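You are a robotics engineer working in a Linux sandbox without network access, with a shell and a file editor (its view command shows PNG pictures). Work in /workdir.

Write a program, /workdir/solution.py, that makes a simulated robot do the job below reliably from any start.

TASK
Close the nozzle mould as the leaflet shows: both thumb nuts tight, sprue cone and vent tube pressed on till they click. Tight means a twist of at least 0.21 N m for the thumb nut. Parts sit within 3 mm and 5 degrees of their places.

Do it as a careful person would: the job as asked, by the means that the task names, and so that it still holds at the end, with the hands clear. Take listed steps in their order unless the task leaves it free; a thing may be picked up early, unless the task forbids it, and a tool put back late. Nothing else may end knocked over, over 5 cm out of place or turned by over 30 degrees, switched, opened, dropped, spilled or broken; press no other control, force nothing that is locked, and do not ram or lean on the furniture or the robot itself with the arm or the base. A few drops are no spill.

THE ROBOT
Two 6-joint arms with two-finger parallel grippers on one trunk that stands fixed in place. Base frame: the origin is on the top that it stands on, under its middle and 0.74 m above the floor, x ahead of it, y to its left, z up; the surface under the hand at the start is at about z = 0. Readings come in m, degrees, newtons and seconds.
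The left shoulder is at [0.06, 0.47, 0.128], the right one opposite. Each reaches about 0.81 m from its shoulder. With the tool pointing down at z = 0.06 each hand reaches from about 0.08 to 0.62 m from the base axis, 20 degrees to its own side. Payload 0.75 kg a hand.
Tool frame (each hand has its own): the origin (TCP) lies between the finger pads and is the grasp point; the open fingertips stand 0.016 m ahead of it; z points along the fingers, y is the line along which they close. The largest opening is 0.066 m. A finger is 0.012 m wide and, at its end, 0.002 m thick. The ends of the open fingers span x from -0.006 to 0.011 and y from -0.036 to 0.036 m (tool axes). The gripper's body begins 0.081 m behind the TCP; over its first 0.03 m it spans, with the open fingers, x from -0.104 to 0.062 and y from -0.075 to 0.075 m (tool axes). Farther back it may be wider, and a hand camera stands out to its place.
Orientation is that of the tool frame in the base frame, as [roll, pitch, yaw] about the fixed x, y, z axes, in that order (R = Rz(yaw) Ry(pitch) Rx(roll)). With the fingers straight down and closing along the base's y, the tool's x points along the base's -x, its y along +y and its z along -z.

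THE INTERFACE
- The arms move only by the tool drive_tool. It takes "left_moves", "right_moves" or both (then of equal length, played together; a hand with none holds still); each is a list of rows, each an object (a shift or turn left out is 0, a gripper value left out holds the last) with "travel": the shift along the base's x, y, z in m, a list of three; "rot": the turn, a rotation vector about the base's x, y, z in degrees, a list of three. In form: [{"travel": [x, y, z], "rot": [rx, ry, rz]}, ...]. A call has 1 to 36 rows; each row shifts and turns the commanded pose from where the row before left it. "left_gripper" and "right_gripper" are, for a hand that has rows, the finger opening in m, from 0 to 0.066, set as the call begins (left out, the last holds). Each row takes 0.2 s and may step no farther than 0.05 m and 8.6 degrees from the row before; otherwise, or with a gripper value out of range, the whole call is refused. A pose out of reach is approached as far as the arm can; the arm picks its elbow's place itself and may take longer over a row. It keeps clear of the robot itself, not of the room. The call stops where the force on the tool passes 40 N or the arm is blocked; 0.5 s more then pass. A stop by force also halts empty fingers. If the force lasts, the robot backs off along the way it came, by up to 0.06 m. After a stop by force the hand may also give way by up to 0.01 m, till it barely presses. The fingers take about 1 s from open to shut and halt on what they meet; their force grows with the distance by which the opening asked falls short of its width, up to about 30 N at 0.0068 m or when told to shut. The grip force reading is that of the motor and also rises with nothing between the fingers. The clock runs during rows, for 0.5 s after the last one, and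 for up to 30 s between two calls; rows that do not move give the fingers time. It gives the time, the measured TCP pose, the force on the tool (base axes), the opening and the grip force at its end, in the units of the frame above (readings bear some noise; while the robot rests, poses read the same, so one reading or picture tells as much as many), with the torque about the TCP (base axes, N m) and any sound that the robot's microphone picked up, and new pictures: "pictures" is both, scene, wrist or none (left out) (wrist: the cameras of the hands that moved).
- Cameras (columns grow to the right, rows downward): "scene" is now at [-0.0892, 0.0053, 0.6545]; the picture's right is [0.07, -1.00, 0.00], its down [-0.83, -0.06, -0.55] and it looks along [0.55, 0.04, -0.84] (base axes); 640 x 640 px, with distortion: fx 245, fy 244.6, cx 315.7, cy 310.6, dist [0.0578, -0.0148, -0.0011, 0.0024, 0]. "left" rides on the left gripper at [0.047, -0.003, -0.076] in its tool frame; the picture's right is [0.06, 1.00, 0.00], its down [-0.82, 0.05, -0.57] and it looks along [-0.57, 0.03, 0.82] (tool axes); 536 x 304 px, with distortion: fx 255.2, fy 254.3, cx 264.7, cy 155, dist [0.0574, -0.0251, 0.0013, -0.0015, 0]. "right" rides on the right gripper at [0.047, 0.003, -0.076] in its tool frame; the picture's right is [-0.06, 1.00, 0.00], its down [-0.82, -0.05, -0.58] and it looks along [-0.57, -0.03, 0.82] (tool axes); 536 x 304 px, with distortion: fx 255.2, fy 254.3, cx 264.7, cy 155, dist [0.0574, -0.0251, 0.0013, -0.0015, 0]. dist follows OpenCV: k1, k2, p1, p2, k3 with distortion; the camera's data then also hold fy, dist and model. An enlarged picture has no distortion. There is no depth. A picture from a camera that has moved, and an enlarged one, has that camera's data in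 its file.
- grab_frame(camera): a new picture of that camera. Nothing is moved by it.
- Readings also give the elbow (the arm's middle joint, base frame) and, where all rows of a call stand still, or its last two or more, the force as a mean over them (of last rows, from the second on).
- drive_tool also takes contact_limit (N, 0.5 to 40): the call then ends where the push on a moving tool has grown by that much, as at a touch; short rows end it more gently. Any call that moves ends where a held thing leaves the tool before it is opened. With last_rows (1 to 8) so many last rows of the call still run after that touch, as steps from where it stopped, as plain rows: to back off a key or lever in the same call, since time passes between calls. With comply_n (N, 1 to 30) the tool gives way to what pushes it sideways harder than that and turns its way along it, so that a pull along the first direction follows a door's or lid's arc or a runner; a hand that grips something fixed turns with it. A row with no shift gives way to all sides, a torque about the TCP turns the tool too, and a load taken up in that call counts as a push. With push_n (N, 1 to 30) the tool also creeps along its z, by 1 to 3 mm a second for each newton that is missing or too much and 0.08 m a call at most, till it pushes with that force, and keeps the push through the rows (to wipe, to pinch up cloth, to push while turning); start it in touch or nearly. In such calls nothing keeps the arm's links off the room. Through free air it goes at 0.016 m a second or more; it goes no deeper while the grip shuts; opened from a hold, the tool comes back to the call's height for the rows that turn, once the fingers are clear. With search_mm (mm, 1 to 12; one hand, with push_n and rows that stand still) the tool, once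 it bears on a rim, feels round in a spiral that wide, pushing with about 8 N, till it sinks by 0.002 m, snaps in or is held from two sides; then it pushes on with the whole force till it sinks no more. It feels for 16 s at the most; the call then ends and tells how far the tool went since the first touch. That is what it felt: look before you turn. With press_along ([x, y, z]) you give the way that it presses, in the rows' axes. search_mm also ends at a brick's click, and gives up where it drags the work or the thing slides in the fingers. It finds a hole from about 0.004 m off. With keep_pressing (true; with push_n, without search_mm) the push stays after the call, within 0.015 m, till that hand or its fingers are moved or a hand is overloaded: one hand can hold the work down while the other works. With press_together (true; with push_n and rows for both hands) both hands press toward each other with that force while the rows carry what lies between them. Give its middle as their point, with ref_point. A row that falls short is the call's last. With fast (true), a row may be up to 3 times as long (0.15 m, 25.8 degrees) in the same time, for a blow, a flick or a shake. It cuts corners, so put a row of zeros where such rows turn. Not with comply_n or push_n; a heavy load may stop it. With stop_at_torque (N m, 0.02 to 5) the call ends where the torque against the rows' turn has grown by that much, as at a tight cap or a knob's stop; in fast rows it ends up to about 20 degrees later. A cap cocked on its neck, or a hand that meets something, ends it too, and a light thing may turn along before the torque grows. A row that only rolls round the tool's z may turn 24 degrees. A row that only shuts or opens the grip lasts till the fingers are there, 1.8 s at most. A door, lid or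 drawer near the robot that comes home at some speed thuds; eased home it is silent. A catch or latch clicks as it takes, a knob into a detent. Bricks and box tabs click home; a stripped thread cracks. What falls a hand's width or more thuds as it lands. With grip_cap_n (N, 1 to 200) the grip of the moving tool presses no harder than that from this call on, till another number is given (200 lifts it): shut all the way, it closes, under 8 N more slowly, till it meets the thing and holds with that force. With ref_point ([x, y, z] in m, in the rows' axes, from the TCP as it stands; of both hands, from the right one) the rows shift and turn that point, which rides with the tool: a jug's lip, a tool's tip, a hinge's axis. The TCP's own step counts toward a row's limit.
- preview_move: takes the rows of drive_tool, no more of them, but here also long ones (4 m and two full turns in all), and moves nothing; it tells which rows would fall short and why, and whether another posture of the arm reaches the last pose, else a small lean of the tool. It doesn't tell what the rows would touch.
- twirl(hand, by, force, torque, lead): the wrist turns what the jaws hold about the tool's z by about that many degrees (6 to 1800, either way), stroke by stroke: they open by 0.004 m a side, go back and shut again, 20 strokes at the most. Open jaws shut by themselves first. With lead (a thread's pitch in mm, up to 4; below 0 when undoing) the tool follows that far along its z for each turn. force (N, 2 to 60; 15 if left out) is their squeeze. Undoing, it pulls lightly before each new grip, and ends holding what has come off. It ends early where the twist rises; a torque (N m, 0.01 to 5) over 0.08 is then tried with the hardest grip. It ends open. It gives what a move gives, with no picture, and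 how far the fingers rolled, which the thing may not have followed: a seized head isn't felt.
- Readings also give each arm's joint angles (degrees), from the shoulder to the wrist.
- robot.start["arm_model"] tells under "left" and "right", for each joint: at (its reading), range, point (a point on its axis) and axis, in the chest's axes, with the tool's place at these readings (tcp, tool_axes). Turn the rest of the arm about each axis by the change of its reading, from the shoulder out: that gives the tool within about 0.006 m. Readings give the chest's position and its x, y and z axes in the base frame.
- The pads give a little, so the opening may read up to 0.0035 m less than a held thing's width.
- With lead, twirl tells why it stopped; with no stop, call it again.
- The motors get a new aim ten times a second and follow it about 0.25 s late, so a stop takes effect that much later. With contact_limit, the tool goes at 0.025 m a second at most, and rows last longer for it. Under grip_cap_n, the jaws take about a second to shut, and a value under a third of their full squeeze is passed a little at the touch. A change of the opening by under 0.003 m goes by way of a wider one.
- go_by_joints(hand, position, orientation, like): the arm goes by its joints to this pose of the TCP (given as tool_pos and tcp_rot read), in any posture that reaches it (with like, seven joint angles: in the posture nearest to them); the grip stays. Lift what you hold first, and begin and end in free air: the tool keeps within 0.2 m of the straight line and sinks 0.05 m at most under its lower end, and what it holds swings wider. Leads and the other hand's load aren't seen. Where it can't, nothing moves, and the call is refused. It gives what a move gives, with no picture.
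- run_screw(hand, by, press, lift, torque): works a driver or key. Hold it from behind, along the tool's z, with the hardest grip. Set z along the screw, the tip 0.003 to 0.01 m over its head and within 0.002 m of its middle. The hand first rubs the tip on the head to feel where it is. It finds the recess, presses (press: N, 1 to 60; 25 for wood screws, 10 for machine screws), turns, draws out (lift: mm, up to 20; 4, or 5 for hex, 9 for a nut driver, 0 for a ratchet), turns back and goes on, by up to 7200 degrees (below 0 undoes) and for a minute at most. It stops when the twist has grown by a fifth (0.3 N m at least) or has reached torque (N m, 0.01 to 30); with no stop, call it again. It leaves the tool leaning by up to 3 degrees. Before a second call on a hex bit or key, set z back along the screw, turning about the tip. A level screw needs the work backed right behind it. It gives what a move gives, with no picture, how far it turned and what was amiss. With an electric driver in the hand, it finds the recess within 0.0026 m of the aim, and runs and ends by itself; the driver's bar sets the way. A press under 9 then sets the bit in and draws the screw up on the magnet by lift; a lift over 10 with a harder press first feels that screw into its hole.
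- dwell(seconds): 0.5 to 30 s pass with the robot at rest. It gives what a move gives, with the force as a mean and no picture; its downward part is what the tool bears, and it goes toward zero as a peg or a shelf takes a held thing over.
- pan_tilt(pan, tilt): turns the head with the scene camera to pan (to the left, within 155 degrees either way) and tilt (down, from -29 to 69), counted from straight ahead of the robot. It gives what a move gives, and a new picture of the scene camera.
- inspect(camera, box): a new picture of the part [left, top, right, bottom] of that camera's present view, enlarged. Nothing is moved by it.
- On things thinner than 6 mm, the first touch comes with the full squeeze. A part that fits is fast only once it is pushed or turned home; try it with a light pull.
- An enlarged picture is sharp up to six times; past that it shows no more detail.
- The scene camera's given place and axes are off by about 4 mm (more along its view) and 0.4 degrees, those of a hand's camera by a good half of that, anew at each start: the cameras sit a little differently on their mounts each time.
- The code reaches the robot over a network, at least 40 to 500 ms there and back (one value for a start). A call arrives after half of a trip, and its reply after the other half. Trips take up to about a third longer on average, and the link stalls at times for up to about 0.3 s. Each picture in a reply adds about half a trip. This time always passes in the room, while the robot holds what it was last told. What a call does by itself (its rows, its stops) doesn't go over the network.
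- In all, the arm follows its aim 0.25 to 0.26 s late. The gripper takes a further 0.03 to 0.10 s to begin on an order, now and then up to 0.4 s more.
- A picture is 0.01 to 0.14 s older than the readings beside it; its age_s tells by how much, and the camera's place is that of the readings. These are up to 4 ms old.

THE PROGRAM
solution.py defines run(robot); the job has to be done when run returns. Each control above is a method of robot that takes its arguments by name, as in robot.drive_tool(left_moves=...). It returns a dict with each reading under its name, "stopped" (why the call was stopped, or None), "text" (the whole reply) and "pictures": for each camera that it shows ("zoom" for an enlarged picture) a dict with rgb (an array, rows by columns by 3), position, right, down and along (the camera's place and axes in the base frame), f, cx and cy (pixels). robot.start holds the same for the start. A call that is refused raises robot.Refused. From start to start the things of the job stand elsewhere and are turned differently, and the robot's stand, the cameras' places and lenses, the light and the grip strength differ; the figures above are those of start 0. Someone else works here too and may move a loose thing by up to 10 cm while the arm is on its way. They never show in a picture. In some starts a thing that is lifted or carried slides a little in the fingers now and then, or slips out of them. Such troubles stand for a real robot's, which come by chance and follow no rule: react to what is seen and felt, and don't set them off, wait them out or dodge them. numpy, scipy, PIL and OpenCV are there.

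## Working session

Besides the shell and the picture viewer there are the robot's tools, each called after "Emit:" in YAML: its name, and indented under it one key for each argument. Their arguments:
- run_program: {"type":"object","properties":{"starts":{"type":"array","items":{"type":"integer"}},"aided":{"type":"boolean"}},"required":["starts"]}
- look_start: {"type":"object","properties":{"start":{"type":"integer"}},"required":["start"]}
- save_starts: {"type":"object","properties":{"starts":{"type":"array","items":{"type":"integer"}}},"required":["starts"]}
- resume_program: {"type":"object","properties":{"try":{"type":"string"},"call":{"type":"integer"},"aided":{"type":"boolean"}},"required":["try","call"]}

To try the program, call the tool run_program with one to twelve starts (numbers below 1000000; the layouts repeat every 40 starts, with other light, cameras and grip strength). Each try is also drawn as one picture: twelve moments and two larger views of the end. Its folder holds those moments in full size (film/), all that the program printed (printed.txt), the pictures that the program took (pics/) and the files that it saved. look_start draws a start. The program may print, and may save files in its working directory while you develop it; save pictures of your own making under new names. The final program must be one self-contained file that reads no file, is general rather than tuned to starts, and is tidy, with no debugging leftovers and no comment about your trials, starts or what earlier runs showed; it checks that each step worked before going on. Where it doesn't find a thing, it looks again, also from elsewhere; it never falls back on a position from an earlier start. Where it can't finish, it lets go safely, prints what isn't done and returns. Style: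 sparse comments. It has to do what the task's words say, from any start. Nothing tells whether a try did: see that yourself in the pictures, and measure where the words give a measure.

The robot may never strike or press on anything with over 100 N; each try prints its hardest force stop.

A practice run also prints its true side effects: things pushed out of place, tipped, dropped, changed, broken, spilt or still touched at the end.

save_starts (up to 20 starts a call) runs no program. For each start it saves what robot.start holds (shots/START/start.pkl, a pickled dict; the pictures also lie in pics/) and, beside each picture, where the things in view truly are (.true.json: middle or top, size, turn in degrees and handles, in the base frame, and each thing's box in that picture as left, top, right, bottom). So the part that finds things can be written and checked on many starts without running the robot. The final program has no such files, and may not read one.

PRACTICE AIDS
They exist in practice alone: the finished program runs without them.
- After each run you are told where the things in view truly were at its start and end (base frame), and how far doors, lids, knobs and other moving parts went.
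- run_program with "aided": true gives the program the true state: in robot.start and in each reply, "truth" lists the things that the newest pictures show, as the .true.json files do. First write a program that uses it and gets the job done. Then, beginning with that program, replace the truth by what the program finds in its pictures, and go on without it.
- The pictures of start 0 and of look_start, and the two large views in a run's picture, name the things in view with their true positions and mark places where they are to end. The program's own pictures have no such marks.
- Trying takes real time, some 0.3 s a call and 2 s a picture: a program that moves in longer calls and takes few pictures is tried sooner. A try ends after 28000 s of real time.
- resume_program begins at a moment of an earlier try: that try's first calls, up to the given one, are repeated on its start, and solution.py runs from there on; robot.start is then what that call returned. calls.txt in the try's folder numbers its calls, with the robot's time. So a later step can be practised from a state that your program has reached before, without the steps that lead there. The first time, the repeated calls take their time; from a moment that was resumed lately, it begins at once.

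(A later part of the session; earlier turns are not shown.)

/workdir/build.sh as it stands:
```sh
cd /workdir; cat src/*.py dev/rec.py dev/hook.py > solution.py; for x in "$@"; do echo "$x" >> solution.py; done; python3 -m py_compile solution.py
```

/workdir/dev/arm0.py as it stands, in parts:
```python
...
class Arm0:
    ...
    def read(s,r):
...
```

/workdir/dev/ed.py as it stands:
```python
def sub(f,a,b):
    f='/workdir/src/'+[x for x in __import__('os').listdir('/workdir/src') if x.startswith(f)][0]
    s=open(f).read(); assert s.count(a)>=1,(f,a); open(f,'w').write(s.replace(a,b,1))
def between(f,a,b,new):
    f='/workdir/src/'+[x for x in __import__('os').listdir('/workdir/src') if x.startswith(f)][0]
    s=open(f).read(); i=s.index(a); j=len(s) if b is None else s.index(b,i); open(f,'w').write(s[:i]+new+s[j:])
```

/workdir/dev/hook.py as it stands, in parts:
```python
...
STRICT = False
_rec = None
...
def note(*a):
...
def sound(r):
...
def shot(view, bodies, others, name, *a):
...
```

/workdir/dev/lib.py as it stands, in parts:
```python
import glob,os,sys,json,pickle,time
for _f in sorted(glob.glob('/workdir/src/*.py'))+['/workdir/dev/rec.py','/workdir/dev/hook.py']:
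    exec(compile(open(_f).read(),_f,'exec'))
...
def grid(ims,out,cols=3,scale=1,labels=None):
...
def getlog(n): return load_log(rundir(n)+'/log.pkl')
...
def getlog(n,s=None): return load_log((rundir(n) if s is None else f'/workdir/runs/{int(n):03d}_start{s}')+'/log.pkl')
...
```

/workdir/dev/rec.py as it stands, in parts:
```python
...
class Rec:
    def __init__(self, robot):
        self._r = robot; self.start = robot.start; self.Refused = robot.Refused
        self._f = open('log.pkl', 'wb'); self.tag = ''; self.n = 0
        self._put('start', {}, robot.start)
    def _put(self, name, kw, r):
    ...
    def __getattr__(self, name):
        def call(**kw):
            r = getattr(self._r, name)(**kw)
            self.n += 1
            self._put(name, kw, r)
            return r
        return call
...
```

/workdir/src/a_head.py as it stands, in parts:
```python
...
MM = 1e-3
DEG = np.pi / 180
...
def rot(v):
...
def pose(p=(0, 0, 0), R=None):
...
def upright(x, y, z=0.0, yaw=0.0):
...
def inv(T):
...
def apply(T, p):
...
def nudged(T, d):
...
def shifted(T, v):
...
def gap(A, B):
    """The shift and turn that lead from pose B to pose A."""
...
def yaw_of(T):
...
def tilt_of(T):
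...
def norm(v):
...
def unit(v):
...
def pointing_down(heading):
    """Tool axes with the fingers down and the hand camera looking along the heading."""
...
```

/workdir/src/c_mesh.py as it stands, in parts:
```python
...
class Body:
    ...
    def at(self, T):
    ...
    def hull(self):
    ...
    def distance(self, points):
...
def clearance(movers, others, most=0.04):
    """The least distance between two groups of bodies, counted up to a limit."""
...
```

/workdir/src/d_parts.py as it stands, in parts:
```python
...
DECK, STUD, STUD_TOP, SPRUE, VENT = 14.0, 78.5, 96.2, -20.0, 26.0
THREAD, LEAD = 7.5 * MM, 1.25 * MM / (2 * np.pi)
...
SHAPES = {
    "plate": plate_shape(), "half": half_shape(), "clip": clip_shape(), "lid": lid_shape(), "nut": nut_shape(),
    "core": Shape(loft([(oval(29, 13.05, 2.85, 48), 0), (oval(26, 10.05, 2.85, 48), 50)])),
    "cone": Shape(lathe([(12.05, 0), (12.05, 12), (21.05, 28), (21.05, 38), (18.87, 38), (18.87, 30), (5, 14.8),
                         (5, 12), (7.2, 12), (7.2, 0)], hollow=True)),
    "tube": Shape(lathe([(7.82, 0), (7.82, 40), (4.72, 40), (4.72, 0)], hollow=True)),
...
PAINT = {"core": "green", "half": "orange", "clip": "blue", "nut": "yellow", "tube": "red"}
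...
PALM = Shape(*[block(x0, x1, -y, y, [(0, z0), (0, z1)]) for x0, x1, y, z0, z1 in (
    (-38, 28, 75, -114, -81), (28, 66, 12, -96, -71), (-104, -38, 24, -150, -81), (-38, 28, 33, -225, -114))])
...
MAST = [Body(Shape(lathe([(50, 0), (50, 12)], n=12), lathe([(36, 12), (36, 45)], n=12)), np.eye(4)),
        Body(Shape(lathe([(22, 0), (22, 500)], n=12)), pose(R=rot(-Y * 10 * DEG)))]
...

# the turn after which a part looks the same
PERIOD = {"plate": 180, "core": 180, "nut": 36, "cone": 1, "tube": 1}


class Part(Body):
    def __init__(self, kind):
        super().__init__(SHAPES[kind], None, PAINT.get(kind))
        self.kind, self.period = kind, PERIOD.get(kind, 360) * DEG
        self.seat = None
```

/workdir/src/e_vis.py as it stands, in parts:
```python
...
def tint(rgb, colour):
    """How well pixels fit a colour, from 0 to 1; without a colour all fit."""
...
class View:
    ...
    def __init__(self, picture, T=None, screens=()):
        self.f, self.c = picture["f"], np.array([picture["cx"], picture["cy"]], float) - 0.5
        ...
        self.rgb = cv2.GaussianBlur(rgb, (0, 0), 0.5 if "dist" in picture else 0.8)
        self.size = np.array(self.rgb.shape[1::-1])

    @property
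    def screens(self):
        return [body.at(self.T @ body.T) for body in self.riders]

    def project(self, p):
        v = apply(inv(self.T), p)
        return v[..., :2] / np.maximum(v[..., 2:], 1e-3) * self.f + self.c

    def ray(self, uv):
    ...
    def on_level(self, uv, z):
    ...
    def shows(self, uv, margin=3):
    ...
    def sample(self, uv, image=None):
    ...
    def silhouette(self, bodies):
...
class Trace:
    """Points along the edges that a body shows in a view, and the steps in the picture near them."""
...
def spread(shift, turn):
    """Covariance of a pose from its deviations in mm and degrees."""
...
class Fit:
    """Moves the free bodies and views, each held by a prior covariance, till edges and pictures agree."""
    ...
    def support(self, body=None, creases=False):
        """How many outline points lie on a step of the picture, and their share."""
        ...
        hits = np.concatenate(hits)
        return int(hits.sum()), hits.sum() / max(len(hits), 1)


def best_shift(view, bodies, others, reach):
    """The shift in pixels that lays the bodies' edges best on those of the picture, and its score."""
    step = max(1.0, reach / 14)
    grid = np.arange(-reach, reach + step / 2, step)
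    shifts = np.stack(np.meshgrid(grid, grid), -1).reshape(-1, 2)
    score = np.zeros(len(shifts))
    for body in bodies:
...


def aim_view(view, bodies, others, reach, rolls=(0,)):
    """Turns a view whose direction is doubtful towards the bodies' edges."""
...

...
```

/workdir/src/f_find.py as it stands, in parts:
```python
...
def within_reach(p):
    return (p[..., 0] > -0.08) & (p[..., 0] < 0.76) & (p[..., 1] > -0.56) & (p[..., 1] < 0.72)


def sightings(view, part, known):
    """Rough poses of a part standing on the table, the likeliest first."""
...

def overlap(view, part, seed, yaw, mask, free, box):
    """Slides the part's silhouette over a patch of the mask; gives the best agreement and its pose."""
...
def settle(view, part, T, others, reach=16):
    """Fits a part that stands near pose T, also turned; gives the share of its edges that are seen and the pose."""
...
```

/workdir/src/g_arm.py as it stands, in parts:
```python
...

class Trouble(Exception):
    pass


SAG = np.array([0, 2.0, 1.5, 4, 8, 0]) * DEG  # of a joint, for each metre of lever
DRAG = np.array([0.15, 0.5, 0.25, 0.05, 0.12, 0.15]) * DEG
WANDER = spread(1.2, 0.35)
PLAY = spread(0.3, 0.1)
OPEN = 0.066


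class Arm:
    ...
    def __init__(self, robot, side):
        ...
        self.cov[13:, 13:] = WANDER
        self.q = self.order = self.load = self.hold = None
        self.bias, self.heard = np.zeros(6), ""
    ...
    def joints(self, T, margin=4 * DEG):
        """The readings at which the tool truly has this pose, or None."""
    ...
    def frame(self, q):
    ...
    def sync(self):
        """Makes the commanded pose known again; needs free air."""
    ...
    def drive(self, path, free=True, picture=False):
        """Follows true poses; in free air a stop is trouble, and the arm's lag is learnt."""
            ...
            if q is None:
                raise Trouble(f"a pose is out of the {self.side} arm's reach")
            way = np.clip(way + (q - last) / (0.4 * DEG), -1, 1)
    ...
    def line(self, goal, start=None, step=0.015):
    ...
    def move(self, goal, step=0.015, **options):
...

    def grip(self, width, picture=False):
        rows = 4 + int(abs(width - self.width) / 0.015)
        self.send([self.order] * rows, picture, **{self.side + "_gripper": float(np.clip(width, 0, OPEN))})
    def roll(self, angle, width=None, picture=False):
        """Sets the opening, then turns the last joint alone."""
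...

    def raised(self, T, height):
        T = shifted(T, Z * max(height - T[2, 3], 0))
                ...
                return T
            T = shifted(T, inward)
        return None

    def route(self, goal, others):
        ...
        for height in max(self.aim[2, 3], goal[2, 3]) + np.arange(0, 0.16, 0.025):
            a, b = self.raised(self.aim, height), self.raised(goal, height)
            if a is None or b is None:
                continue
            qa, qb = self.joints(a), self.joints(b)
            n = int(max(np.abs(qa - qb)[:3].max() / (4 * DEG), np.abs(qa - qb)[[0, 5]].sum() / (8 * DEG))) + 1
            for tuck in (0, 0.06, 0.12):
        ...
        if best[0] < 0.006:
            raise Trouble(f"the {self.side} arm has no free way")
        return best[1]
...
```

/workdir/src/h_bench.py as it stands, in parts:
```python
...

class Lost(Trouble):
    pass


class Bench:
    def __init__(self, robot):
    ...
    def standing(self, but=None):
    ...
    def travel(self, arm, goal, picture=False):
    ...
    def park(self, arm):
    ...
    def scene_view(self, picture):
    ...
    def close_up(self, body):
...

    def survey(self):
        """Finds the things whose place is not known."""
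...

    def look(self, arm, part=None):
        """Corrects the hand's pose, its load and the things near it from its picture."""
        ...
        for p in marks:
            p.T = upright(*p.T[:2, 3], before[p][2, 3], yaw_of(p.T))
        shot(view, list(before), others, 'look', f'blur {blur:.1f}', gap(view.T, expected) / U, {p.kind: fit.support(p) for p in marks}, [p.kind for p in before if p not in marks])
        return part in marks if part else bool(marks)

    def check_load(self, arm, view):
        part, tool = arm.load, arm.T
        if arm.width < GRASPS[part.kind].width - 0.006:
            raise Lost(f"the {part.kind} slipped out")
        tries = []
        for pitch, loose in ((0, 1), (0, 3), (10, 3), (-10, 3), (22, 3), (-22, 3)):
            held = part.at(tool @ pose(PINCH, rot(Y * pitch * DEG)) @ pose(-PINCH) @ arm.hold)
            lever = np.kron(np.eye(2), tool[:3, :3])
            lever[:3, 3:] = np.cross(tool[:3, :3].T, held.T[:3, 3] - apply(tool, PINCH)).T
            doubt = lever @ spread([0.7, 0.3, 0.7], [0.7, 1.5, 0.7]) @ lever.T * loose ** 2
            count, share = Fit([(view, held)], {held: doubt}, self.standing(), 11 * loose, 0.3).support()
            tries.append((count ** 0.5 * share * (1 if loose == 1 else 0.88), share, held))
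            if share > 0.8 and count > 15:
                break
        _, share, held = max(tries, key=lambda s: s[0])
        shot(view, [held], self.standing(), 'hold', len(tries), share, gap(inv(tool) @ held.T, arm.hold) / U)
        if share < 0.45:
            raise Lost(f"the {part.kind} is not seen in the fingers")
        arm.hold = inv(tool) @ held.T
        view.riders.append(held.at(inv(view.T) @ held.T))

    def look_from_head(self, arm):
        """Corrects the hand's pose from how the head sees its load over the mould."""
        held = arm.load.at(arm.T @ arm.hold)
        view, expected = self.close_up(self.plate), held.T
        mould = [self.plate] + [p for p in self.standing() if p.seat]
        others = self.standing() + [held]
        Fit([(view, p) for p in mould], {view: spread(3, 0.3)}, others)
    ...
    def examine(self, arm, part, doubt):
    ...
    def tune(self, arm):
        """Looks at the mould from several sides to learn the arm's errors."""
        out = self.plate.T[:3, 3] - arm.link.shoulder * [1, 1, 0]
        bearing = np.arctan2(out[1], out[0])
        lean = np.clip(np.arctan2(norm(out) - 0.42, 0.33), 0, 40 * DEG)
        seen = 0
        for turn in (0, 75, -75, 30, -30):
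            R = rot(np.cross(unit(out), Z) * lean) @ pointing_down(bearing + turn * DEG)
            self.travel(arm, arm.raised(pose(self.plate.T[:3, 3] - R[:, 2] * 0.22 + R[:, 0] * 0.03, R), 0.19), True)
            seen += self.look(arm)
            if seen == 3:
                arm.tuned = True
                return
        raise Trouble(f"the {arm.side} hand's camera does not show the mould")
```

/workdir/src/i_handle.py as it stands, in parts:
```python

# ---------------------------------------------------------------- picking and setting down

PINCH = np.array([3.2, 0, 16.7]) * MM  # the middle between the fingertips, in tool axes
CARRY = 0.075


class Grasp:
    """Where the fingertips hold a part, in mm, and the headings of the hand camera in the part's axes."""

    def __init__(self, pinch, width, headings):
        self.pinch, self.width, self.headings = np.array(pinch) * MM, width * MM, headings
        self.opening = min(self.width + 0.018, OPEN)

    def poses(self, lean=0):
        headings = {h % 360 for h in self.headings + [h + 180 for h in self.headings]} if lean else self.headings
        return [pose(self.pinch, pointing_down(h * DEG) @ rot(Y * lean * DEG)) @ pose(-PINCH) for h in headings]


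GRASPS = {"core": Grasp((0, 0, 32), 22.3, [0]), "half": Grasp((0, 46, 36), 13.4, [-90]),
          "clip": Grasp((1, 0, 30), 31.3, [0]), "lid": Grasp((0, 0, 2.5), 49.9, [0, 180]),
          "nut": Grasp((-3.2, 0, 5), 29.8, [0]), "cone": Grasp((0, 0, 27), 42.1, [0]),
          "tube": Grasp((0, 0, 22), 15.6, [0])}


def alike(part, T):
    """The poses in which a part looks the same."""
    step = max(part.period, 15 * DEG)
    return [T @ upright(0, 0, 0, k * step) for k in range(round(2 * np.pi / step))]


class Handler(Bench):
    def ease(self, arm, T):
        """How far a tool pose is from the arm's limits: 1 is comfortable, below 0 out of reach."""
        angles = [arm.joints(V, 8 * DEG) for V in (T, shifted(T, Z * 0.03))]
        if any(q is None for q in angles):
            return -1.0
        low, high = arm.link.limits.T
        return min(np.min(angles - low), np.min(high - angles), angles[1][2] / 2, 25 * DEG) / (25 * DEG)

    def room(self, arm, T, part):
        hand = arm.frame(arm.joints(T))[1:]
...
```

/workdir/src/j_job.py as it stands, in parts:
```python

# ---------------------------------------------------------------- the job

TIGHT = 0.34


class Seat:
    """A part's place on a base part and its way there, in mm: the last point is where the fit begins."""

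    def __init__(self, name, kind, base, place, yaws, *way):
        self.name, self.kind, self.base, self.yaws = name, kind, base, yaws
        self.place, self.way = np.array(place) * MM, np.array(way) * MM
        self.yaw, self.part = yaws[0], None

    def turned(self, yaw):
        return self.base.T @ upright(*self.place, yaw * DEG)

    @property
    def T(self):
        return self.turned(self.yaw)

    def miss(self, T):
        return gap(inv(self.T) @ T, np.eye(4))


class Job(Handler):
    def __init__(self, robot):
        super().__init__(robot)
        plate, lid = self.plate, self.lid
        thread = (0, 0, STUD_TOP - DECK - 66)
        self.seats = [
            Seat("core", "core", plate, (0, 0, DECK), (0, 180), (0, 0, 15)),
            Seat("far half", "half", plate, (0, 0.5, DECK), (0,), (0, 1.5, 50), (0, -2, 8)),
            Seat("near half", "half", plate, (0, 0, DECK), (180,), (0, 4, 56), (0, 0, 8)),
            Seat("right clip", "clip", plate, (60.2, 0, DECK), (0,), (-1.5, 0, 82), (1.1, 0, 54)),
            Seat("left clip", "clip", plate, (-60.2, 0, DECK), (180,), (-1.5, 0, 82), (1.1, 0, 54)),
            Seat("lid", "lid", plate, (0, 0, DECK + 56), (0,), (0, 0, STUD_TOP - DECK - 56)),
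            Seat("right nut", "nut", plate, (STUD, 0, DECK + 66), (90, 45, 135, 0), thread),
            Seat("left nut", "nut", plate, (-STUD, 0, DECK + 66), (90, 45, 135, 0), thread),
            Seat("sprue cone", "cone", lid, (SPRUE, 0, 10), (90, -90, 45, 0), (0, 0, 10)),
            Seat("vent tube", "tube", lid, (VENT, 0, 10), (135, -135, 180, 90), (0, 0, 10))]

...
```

```bash
cd /workdir
for s in 3 11; do echo S$s; sed -n '/===== far half/,$p' runs/015_start$s/notes.txt | grep -E "gauge|hold|gripped|pick" | tail -19| cut -c1-110; done; for s in 1 9; do echo S$s; grep -E "gauge|hold" runs/015_start$s/notes.txt | tail -12| cut -c1-110; done
```

```text
S3
84 gripped 13.6 13.4 19.9
85   hold 1 0.81 [-0.85 -0.03 -0.10 -0.23 -0.35 0.22]
88   hold 1 0.80 [1.3 0.05 2.2 0.08 2.2 -0.17]
89   hold 1 0.85 [0.04 0.04 0.28 0.01 0.24 -0.05]
89 gauge [-0.32 1.5 57.7 0.33 0.14 0.01] aim [0.04 1.5 57.7] F [2.2 -2.9 0.21] []
90   hold 1 0.81 [0.07 0.01 0.02 -0.04 0.08 -0.00]
90 gauge [0.03 1.7 24.7 0.27 -0.23 -0.14] aim [0.01 1.6 21.0] F [0.12 -0.69 1.1] []
91   hold 1 0.84 [0.07 -0.03 0.47 -0.08 0.32 -0.00]
91 gauge [0.24 -0.46 13.7 0.53 -0.26 0.11] aim [-0.03 -1.9 11.5] F [0.78 -0.77 0.60] []
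92   hold 6 0.73 [0.13 -0.04 0.10 0.19 0.17 -0.17]
92 gauge [0.54 -1.8 0.99 0.27 0.08 0.30] aim [-0.04 -1.9 -0.11] F [0.42 -0.67 0.59] []
93   hold 6 0.78 [-0.65 -0.25 -4.1 0.32 -2.9 0.02]
93 gauge [0.58 -0.98 3.7 -2.8 0.49 -0.10] aim [-0.25 -0.46 2.2] F [-4.9 5.7 0.13] []
94   hold 6 0.79 [-0.20 -0.13 -0.56 0.06 -0.41 0.03]
94 gauge [0.63 -0.90 4.1 -3.2 0.34 -0.16] aim [-0.38 -0.63 -1.3] F [1.6 -2.5 7.2] []
95   hold 6 0.78 [-2.5 -0.53 -2.1 0.50 -2.8 0.22]
95 gauge [0.78 -0.05 3.9 -5.3 0.03 -0.11] aim [-0.92 -3.1 -4.1] F [1.8 -2.1 10.9] []
96   hold 6 0.74 [-2.9 -1.2 -3.1 1.1 -3.7 0.60]
96 gauge [-0.05 -0.54 4.8 -8.7 0.75 -0.57] aim [-2.1 -5.9 -5.9] F [-1.5 3.9 10.2] []
S11
68 gripped 13.7 13.4 20.6
69   hold 1 0.91 [-0.95 0.02 -0.29 -0.15 -0.15 -0.04]
71   hold 1 0.90 [-0.14 -0.09 0.16 0.14 0.06 0.02]
72   hold 1 0.88 [-0.04 -0.02 0.25 0.02 0.14 0.00]
72 gauge [0.74 1.4 58.2 0.29 0.00 -0.03] aim [-0.02 1.5 57.7] F [0.60 -0.69 1.1] []
73   hold 1 0.85 [0.03 0.03 0.20 0.03 0.12 -0.05]
73 gauge [-0.14 3.0 21.4 -0.06 0.20 0.06] aim [0.03 1.5 20.8] F [0.42 -0.57 1.0] []
74   hold 1 0.83 [0.08 0.03 0.10 0.00 0.14 0.01]
74 gauge [-0.21 -2.2 9.8 -0.07 0.19 -0.01] aim [0.03 -1.9 11.9] F [4.4 -4.0 -1.0] []
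75   hold 6 0.74 [0.02 -0.16 -0.05 0.31 0.01 -0.12]
75 gauge [0.38 -1.4 0.20 0.22 -0.07 -0.05] aim [-0.16 -2.0 0.05] F [0.46 -0.49 2.9] []
76   hold 3 0.86 [-0.27 -0.33 -2.7 0.24 -1.6 0.01]
76 gauge [0.52 -1.0 2.4 -1.4 0.09 -0.06] aim [-0.35 -0.26 0.67] F [-2.0 1.6 3.1] []
77   hold 6 0.77 [-1.5 -0.34 -1.0 0.33 -1.6 0.10]
77 gauge [0.54 -0.25 2.1 -2.7 -0.01 -0.29] aim [-0.69 -1.8 -2.3] F [-1.1 0.46 8.5] []
78   hold 6 0.69 [-2.7 -0.11 -3.5 0.41 -3.6 -0.07]
78 gauge [0.94 0.21 3.1 -5.9 -0.08 0.15] aim [-0.84 -4.5 -3.8] F [-1.8 2.5 9.5] []
79   hold 1 0.80 [-2.7 -0.12 -3.4 0.21 -3.6 0.05]
79 gauge [1.1 -0.26 3.7 -9.1 -0.12 0.10] aim [-0.99 -7.2 -5.4] F [1.8 0.25 12.5] []
S1
183   hold 1 0.96 [0.07 -0.05 -0.14 0.15 0.09 -0.05]
184 gauge [-0.84 -0.64 28.4 -0.01 0.27 -0.06] aim [0.07 0.05 30.3] F [1.2 -2.3 0.14] []
185   hold 1 0.94 [0.05 0.01 -0.10 -0.02 0.04 0.01]
186 gauge [-0.14 0.32 20.6 0.17 -0.16 -0.10] aim [0.05 -0.01 18.3] F [0.45 -1.1 0.56] []
187   hold 1 0.89 [-0.02 0.03 -0.16 -0.06 -0.50 0.04]
188 gauge [0.39 0.87 9.9 0.47 -0.11 -0.06] aim [-0.02 -0.03 -1.8] F [-4.0 6.0 14.9] []
189   hold 1 0.88 [-0.03 0.01 -0.07 -0.14 -0.42 0.02]
190 gauge [0.49 0.87 10.0 0.47 -0.08 -0.06] aim [-0.05 -0.04 -5.8] F [-4.7 7.2 16.6] []
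191   hold 1 0.91 [-0.14 0.02 -0.50 -0.31 -0.39 0.11]
192 gauge [0.61 0.90 9.9 0.35 -0.09 -0.05] aim [-0.19 -0.06 -10.3] F [-3.6 5.7 23.8] []
193   hold 1 0.92 [-0.49 0.03 -1.0 -0.12 -0.31 -0.07]
194 gauge [0.79 0.95 9.9 0.34 -0.09 -0.06] aim [-0.70 -0.08 -14.3] F [-5.6 7.8 25.5] []
S9
188   hold 1 0.93 [-0.12 0.06 0.22 -0.17 -0.17 0.06]
189 gauge [-0.18 0.77 31.7 0.33 -0.35 -0.05] aim [0.12 0.06 30.0] F [1.9 -2.4 0.29] []
190   hold 1 0.87 [-0.01 0.03 0.08 -0.05 -0.06 0.03]
191 gauge [0.81 0.18 19.2 0.36 -0.09 0.00] aim [0.01 0.03 18.1] F [0.59 0.41 1.5] []
192   hold 1 0.91 [0.87 -0.00 -2.3 0.03 0.27 0.04]
193 gauge [0.81 1.2 9.5 0.33 -0.19 0.04] aim [-0.86 0.01 0.29] F [-1.9 1.2 16.5] []
194   hold 1 0.89 [0.36 -0.03 -1.1 0.16 0.23 -0.01]
195 gauge [0.83 1.2 9.6 0.35 -0.16 0.03] aim [-1.2 -0.01 -2.6] F [-2.4 3.5 18.2] []
196   hold 2 0.80 [0.74 0.02 -2.5 0.01 0.56 -0.01]
197 gauge [0.85 1.3 9.6 0.70 -0.12 0.02] aim [-1.9 0.01 -5.1] F [-3.2 3.9 21.9] []
198   hold 1 0.90 [0.42 -0.02 -1.6 0.00 0.20 0.05]
199 gauge [0.86 1.3 9.6 0.85 -0.15 -0.02] aim [-2.4 0.00 -8.5] F [-5.5 6.7 24.5] []
```

```bash
cd /workdir && python3 - <<'E'
exec(open('/workdir/dev/lib.py').read())
ims=[]
for s,kind,a,b in ((5,'oval core',24,33),(12,'oval core',52,60),(1,'mould lid',155,172)):
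    log=getlog(15,s)
    for n,name,tag,kw,r in log[a:b]:
        if name!='drive_tool' and name!='pan_tilt': continue
        print(s,n,r['t'],len(kw.get('left_moves',[])),r['left_tool_pos'],r['left_gripper_width'],r.get('heard'),(r['stopped'] or '')[:18],[(t['centre'],t['yaw'],t.get('tilt')) for t in r.get('truth',[]) if t['name']==kind and r['pictures']])
        if s==5 and n in(27,29): ims.append(r['pictures']['left']['rgb'])
grid(ims,'/tmp/m.png',2)
E
for s in 0 1 3 4 5 6 7 8 9 10 11 12; do echo -n "S$s: "; grep " hold " runs/015_start$s/notes.txt | tr -d '[]' | awk '{m=sqrt($5*$5+$6*$6+$7*$7); r=sqrt($8*$8+$9*$9); if (m>2||r>3) printf "%s(%s %.1fmm %.0fd) ", $1,$4,m,r}'; echo; done
```

```text
5 24 50.2 0 [0.3455, 0.1748, 0.2202] 0.0402 None  []
5 25 53.9 15 [0.4348, 0.2657, 0.1069] 0.0402 None  [([0.436, 0.267, 0.025], -86.0, 0)]
5 26 55.6 5 [0.4363, 0.2646, 0.0744] 0.0402 None  [([0.436, 0.267, 0.025], -86.0, 0)]
5 27 57.1 4 [0.4371, 0.2637, 0.0506] 0.0402 None  [([0.436, 0.267, 0.025], -86.0, 0)]
5 28 58.4 3 [0.4363, 0.2641, 0.0491] 0.0402 None  [([0.436, 0.267, 0.025], -86.0, 0)]
5 29 60.8 6 [0.4362, 0.264, 0.0483] 0.0207 None  []
S0: 
S1: 
S3: 51(0.86 3.1mm 1d) 72(0.93 4.0mm 4d) 88(0.80 2.6mm 2d) 93(0.78 4.2mm 3d) 95(0.78 3.3mm 3d) 96(0.74 4.4mm 4d) 
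S4: 
S5: 
S6: 97(0.81 2.7mm 3d) 98(0.86 2.1mm 2d) 164(0.93 8.9mm 0d) 
S7: 30(0.92 2.7mm 0d) 106(0.99 2.1mm 0d) 203(0.87 2.0mm 1d) 369(0.91 3.1mm 6d) 
S8: 77(0.86 2.9mm 2d) 
S9: 32(0.99 4.9mm 2d) 94(0.82 5.0mm 4d) 150(0.99 3.8mm 1d) 185(0.91 5.9mm 0d) 192(0.91 2.5mm 0d) 196(0.80 2.6mm 1d) 
S10: 34(0.85 3.0mm 2d) 53(0.79 3.6mm 3d) 57(0.78 3.8mm 3d) 413(0.94 4.8mm 1d) 
S11: 76(0.86 2.7mm 2d) 78(0.69 4.4mm 4d) 79(0.80 4.3mm 4d) 
S12: Traceback (most recent call last):
  File "<stdin>", line 8, in <module>
KeyError: 'left'
```

View /tmp/m.png

```text
The path /tmp/m.png does not exist. Please provide a valid path.
```

```bash
cd /workdir && python3 - <<'E'
exec(open('/workdir/dev/lib.py').read())
ims=[]
for s,kind,a,b in ((5,'oval core',30,38),(12,'oval core',56,63),(1,'mould lid',155,172)):
    log=getlog(15,s)
    for n,name,tag,kw,r in log[a:b]:
        if name!='drive_tool' and name!='pan_tilt': continue
        print(s,n,r['t'],len(kw.get('left_moves',[])),r['left_tool_pos'],r['left_gripper_width'],r.get('heard'),(r['stopped'] or '')[:18],[(t['centre'],t['yaw'],t.get('tilt')) for t in r.get('truth',[]) if t['name']==kind and r['pictures']])
        if s==5 and n in(30,31,32,33) and 'left' in r['pictures']: ims.append(r['pictures']['left']['rgb'])
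grid(ims[:2],'/tmp/m.png',2)
E
grep -E "^(32|94|150|185) .*hold" runs/015_start9/notes.txt;  grep -E "^164 .*hold" runs/015_start6/notes.txt;  grep -E "^(369|203) .*hold" runs/015_start7/notes.txt
```

```text
5 30 63.2 9 [0.4336, 0.2647, 0.1185] 0.0 None  [([0.507, 0.195, 0.016], 106.0, 104)]
5 31 65.6 6 [0.4337, 0.2644, 0.1197] 0.0402 None  []
5 32 67.8 8 [0.4325, 0.2643, 0.1882] 0.0402 None  [([0.511, 0.198, 0.012], 106.0, 94)]
5 33 69.8 0 [0.4326, 0.264, 0.1888] 0.0402 None  []
5 34 72.2 0 [0.433, 0.264, 0.1897] 0.0402 None  [([0.511, 0.198, 0.012], 106.0, 94)]
5 35 77.3 22 [0.2906, 0.6017, 0.2502] 0.0402 None  []
5 36 79.7 0 [0.2904, 0.6016, 0.25] 0.0402 None  []
5 37 80.8 0 [0.2903, 0.6016, 0.2499] 0.0402 None  [([0.511, 0.198, 0.012], 106.0, 94)]
12 57 150.7 0 [0.2879, 0.1261, 0.2376] 0.0401 None  []
12 58 152.9 0 [0.288, 0.1259, 0.2379] 0.0401 None  [([0.234, 0.059, 0.012], 11.0, 94)]
12 59 159.2 28 [0.2927, 0.6041, 0.2523] 0.0401 None  []
12 60 161.5 0 [0.2925, 0.604, 0.252] 0.0401 None  []
12 61 162.6 0 [0.2924, 0.604, 0.2519] 0.0401 None  [([0.234, 0.059, 0.012], 11.0, 94)]
1 155 442.9 0 [0.3318, 0.1196, 0.1697] 0.0661 None  []
1 156 451.0 36 [0.4713, 0.3026, 0.1078] 0.0661 None  []
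1 157 451.9 1 [0.4713, 0.3026, 0.1076] 0.0661 None  [([0.468, 0.304, 0.01], 103.0, 0)]
1 158 454.3 7 [0.4687, 0.3031, 0.0437] 0.0661 None  [([0.468, 0.304, 0.01], 103.0, 0)]
1 159 456.1 4 [0.4693, 0.3027, 0.0183] 0.0661 None  [([0.468, 0.304, 0.01], 103.0, 0)]
1 160 459.1 8 [0.4693, 0.3028, 0.0177] 0.0493 None  []
1 161 461.6 9 [0.4684, 0.3029, 0.0899] 0.0 None stopped in row 9 ( [([0.467, 0.305, 0.01], 103.0, 0)]
1 162 464.9 8 [0.4686, 0.3028, 0.0898] 0.0661 None  []
1 163 467.4 9 [0.4701, 0.3023, 0.1611] 0.0661 None  [([0.467, 0.305, 0.01], 103.0, 0)]
1 165 470.1 0 [0.4682, 0.3033, 0.1613] 0.0661 None  []
1 166 472.7 0 [0.4684, 0.3033, 0.1614] 0.0661 None  [([0.467, 0.305, 0.01], 103.0, 0)]
1 167 478.0 22 [0.2867, 0.6007, 0.2496] 0.0661 None  []
1 168 480.7 0 [0.2864, 0.6007, 0.2495] 0.0661 None  []
1 169 481.9 0 [0.2863, 0.6007, 0.2494] 0.0661 None  [([0.467, 0.305, 0.01], 103.0, 0)]
1 171 485.1 4 [0.2863, 0.6005, 0.2494] 0.0661 None  []
32   hold 2 0.99 [1.2 0.14 4.8 -0.26 -2.3 -0.14]
94   hold 1 0.82 [3.3 0.21 3.8 0.08 4.4 -0.27]
150   hold 1 0.99 [-3.0 -0.07 -2.4 0.09 -0.94 0.03]
185   hold 1 0.91 [0.10 -0.06 5.9 0.09 0.25 -0.19]
164   hold 4 0.93 [8.9 -0.04 0.05 0.36 -0.17 -0.08]
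203   hold 1 0.87 [0.42 0.03 -2.0 -0.04 -0.96 0.11]
369   hold 1 0.91 [3.1 -0.07 -0.17 0.11 5.5 -0.14]
```

View /tmp/m.png

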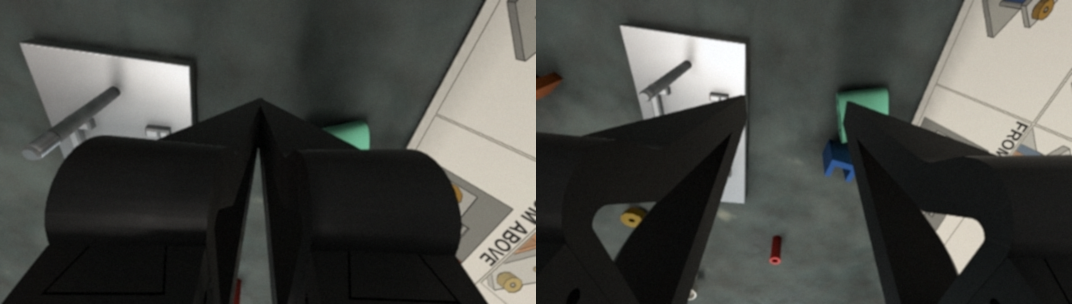

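```bash
cd /workdir && mkdir -p old && cp -r src old/src_015 && python3 - <<'E'
exec(open('/workdir/dev/ed.py').read())
between('d','# the turn after which',None,'''# the turn after which a part looks the same
PERIOD = {"plate": 180, "core": 180, "nut": 36, "cone": 1, "tube": 1}
# the sides that a fallen part may lie on, grouped by the number of turns that stand it up
SIDES = {"core": [[(0, 1, 0.06), (1, 0, 0.06)], [Z]],
         "half": [[-Y, (0, 0.517, -0.856)], [Z, (0.85, -0.53, 0), (-0.85, -0.53, 0)],
                  [(0.513, 0.858, 0), (-0.513, 0.858, 0)], [Y]],
         "clip": [[X, -X, Y, -Y]], "lid": [[X], [Z]], "nut": [[X, Y], [Z]],
         "cone": [[(0.952, 0, -0.306), X], [Z]], "tube": [[X]]}


def swing(a, b):
    """The least turn that takes one direction to another."""
    axis = np.cross(a, b)
    return rot((unit(axis) if norm(axis) > 1e-9 else X) * np.arctan2(norm(axis), np.dot(a, b)))


class Part(Body):
    def __init__(self, kind):
        super().__init__(SHAPES[kind], None, PAINT.get(kind))
        self.kind, self.period = kind, PERIOD.get(kind, 360) * DEG
        self.round = self.period < 40 * DEG
        self.seat = None
        middle = pose(self.shape.middle)
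        flips = [middle @ pose(R=rot(X * a)) @ inv(middle) for a in (0, np.pi)[:1 + (kind in ("clip", "tube"))]]
        self.twins = np.array([flip @ upright(0, 0, 0, yaw) for flip in flips
                               for yaw in np.arange(0, 359 * DEG, max(self.period, 15 * DEG))])
        self.rests = [(turns, self.landed(pose(R=swing(down, -Z)) @ inv(middle)))
                      for turns, sides in enumerate([[-Z]] + SIDES.get(kind, [])) for down in sides]

    def landed(self, T):
        return shifted(T, -Z * apply(T, self.shape.hull)[:, 2].min())

    def nearest_rest(self, T):
        """The angle from a pose to the nearest way of lying, the turns that stand this up, and its pose."""
        if self.period < 2 * DEG and abs(T[2, 2]) < 0.9:
            T = T @ upright(0, 0, 0, np.arctan2(-T[2, 1], -T[2, 0]))
        cosine, turns, V, rest = max(((V[2, :3] @ rest[2, :3], turns, V, rest) for V in T @ self.twins
                                      for turns, rest in self.rests), key=lambda s: round(s[0], 9))
        R = swing(V[:3, :3] @ rest[2, :3], Z) @ V[:3, :3]
        return np.arccos(min(cosine, 1)), turns, self.landed(pose(apply(V, self.shape.middle), R) @ pose(-self.shape.middle))
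''')
sub('e','''        self.size = np.array(self.rgb.shape[1::-1])
''','''        self.size = np.array(self.rgb.shape[1::-1])
        self.levels = {}

    def level(self, colour, blur):
        if (colour, blur) not in self.levels:
            level = tint(self.rgb, colour) if colour else np.log(self.rgb.mean(2) + 15)
            self.levels[colour, blur] = cv2.GaussianBlur(level.astype(np.float32), (0, 0), blur)
        return self.levels[colour, blur]
''')
between('e','    score = np.zeros(len(shifts))','def aim_view','''    score, count = np.zeros(len(shifts)), 1
    for body in bodies:
        t = Trace(view, body, others, spacing=max(4.0, 2 * step), most=250)
        if len(t.uv) < 4:
            continue
        level = view.level(body.colour, 0.6 * step)
        uv, across = t.uv[:, None] + shifts, t.across[:, None] * (step + 0.5)
        drop = (view.sample(uv - across, level) - view.sample(uv + across, level)) * view.shows(uv)
        score += drop[t.rim].sum(0) if body.colour else np.minimum(np.abs(drop), 0.4).sum(0) * 2
        count += t.rim.sum() if body.colour else len(t.uv)
    best = np.argmax(score * (1 - 0.1 * (norm(shifts) / reach) ** 2) - 1e-6 * norm(shifts))
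    return shifts[best], score[best] / np.sqrt(count)


''')
between('f','def sightings(','def overlap(','''def patches(view, part, known):
    """Where the picture has the part's colour and no known thing explains it: mask, valid pixels, patches."""
    ground = view.on_level(np.stack(np.meshgrid(*map(np.arange, view.size)), -1), 0.0)
    free = within_reach(ground) & (view.silhouette(view.screens) == 0)
    rivals = [b for b in known if part.colour in (None, b.colour) or b.kind == "leaflet"]
    rivals += [Body(SHAPES["spigots"], b.T) for b in known if b.kind == "lid"]
    free &= cv2.dilate(view.silhouette(rivals), np.ones((5, 5), np.uint8)) == 0
    if part.colour or not free.any():
        mask = tint(view.rgb, part.colour) * free
    else:
        grey = view.rgb.min(2)
        table = np.median(grey[free])
        table = np.clip(cv2.medianBlur(grey.astype(np.uint8), 101), 0.8 * table, 1.25 * table)
        mask = np.clip((grey / table - 1.2) / 0.25, 0, 1) * free
    solid = cv2.morphologyEx((mask > 0.4).astype(np.uint8), cv2.MORPH_CLOSE, np.ones((3, 3), np.uint8))
    _, _, boxes, centres = cv2.connectedComponentsWithStats(solid)
    found = []
    for k in 1 + np.argsort(-boxes[1:, 4])[:12]:
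        seed = view.on_level(centres[k], min(part.shape.middle[2], 0.025))
        scale = view.f / ((seed - view.T[:3, 3]) @ view.T[:3, 2])
        if boxes[k, 4] > 0.1 * np.prod((part.shape.high - part.shape.low)[:2]) * scale ** 2:
            found.append((seed, boxes[k]))
    return mask, free.astype(np.float32), found


def sightings(view, part, known):
    """Rough poses of a part standing on the table, the likeliest first."""
    mask, free, seeds = patches(view, part, known)
    found = []
    for seed, box in seeds:
        yaws = np.arange(0, part.period, (5 if part.colour is None else 10) * DEG)
        if part.kind == "leaflet":
            yaws = np.arange(-120, -59, 4) * DEG
        for _ in range(2):
            score, T = max((overlap(view, part, seed, yaw, mask, free, box) for yaw in yaws), key=lambda s: s[0])
            seed, yaws = apply(T, part.shape.middle), yaw_of(T) + np.arange(-6, 7, 2) * DEG
        found.append((score, T))
    return [T for score, T in sorted(found, key=lambda s: -s[0]) if score > 0.15]


''')
open('/workdir/src/f_find.py','a').write('''

def along_ray(view, part, R, uv, others):
    """The part in this attitude behind a pixel, as far from the camera as the table and other things allow."""
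    T = part.landed(pose(R=R) @ pose(-part.shape.middle))
    body = part.at(shifted(T, view.on_level(uv, apply(T, part.shape.middle)[2]) * [1, 1, 0]))
    for _ in range(40):
        if clearance([body], others, 0.0) > -0.003:
            break
        body.T = shifted(body.T, -unit(view.ray(uv)) * 0.003)
    return body


def attitudes(part, askew):
    if askew:
        turns = np.random.default_rng(0).normal(size=(300 if part.round else 800, 4))
        return [rot(unit(q[:3]) * 2 * np.arctan2(norm(q[:3]), q[3])) for q in turns]
    return [rot(Z * yaw) @ rest[:3, :3] for _, rest in part.rests
            for yaw in np.arange(0, part.period if abs(rest[2, 2]) > 0.99 else 2 * np.pi, 12 * DEG)]


def guesses(view, part, seeds, others, askew):
    """Poses of a fallen part near the seeds, with the merit of each."""
    rough = []
    for seed in seeds:
        uv = view.project(seed)
        reach = round(max(0.018, 0.4 * part.shape.radius) * view.f / norm(seeds[0] - view.T[:3, 3]))
        for R in attitudes(part, askew):
            shift, score = best_shift(view, [along_ray(view, part, R, uv, others)], others, reach)
            rough.append((score, R, uv + shift))
    found, tried = [], []
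    for _, R, uv in sorted(rough, key=lambda s: -s[0]):
        if len(tried) < 24 and sum(R[2] @ up > 0.99 for up in tried) < 5:
            tried.append(R[2])
            body = along_ray(view, part, R, uv, others)
            fit = Fit([(view, body)], {body: spread(3, 15 if askew else [4, 4, 10])}, others, 24, 0.1)
            found.append((fit.merit(body), along_ray(view, part, body.T[:3, :3], view.project(body.middle), others)))
    return sorted(found, key=lambda s: -s[0])
''')
sub('e','''        return int(hits.sum()), hits.sum() / max(len(hits), 1)
''','''        return int(hits.sum()), hits.sum() / max(len(hits), 1)

    def merit(self, body):
        count, share = self.support(body, creases=True)
        return share * count / (count + 12)
''')
sub('f','(p[..., 0] > -0.08) & (p[..., 0] < 0.76) & (p[..., 1] > -0.56) & (p[..., 1] < 0.72)','(p[..., 0] > -0.08) & (p[..., 0] < 0.76) & (p[..., 1] > -0.56) & (p[..., 1] < 0.72)')

# ---- bench
between('h','    def survey(self):','    def look(self, arm','''    def overviews(self):
        for arm in self.arms:
            self.park(arm)
        for pan, tilt in ((6, 56), (35, 52), (-30, 52), (4, 66)):
            self.scene = self.robot.pan_tilt(pan=pan, tilt=tilt)["pictures"]["scene"]
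            yield self.scene_view(self.scene)

    def survey(self):
        """Finds the things that stand on the table."""
        for view in self.overviews():
            for part in self.things:
                for T in sightings(view, part, self.standing())[:3] if part.T is None else ():
                    near = view if part is self.leaflet else self.close_up(part.at(T))
                    share, T = settle(near, part, T, self.standing())
                    note('found', part.kind, share, T[:2, 3], yaw_of(T) / DEG)
                    if share > 0.62:
                        part.T = T
                        break
            if len(self.standing()) == len(self.things):
                return

    def review(self):
        """Looks for the loose parts that are no longer where they were."""
        for part in self.things[2:]:
            if part.T is not None and not part.seat:
                view = self.close_up(part)
                fit = Fit([(view, part)], {view: spread(4, 0.2)}, self.standing(), 32, 0.1)
                count, share = fit.support(part, creases=True)
                note('review', part.kind, count, share)
                if share < 0.6 and sum(len(t.uv) for t in fit.traces) > 25:
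                    part.T = None
        for part in self.things[2:]:
            if part.T is None:
                self.find(part, thorough=False)

    def find(self, part, thorough=True, hints=()):
        """Finds a part however it lies: with the head, and if need be with the hands' cameras."""
        view = next(self.overviews())
        if hints and self.confirm(part, self.close_up(self.plate), [(1, part.at(T)) for T in hints]):
            return True
        rough = sightings(view, part, self.standing())[:3]
        seeds = [apply(T, part.shape.middle) for T in rough] if rough and not part.colour else [
            seed for seed, _ in patches(view, part, self.standing())[2][:3]]
        if any(self.identify(part, self.close_up(part.at(pose(seed - part.shape.middle))), [seed]) for seed in seeds):
            return True
        if not thorough:
            return False
        if not part.colour:
            grid = np.mgrid[-0.105:0.11:0.03, -0.06:0.1:0.03, 0.02:0.03].reshape(3, -1).T
            if self.identify(part, self.close_up(self.plate), apply(self.plate.T, grid)):
                return True
        places = [(self.plate.middle, turn) for turn in (-100, 0, 100)] + [
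            (np.array([x, y, 0.0]), 0) for y in (0.45, 0.15, -0.15, -0.45) for x in (0.12, 0.32, 0.52) if x > 0.2 or abs(y) < 0.2]
        for point, turn in places:
            view = self.peer(self.nearest(point), point, turn, 0.2)
            if view and any(self.identify(part, view, [seed]) for seed, _ in patches(view, part, self.standing())[2][:2]):
                return True
        return False

    def identify(self, part, view, seeds):
        found = guesses(view, part, seeds, self.standing(), False)
        if found[0][0] < 0.78:
            found = sorted(found + guesses(view, part, [found[0][1].middle], self.standing(), True), key=lambda s: -s[0])
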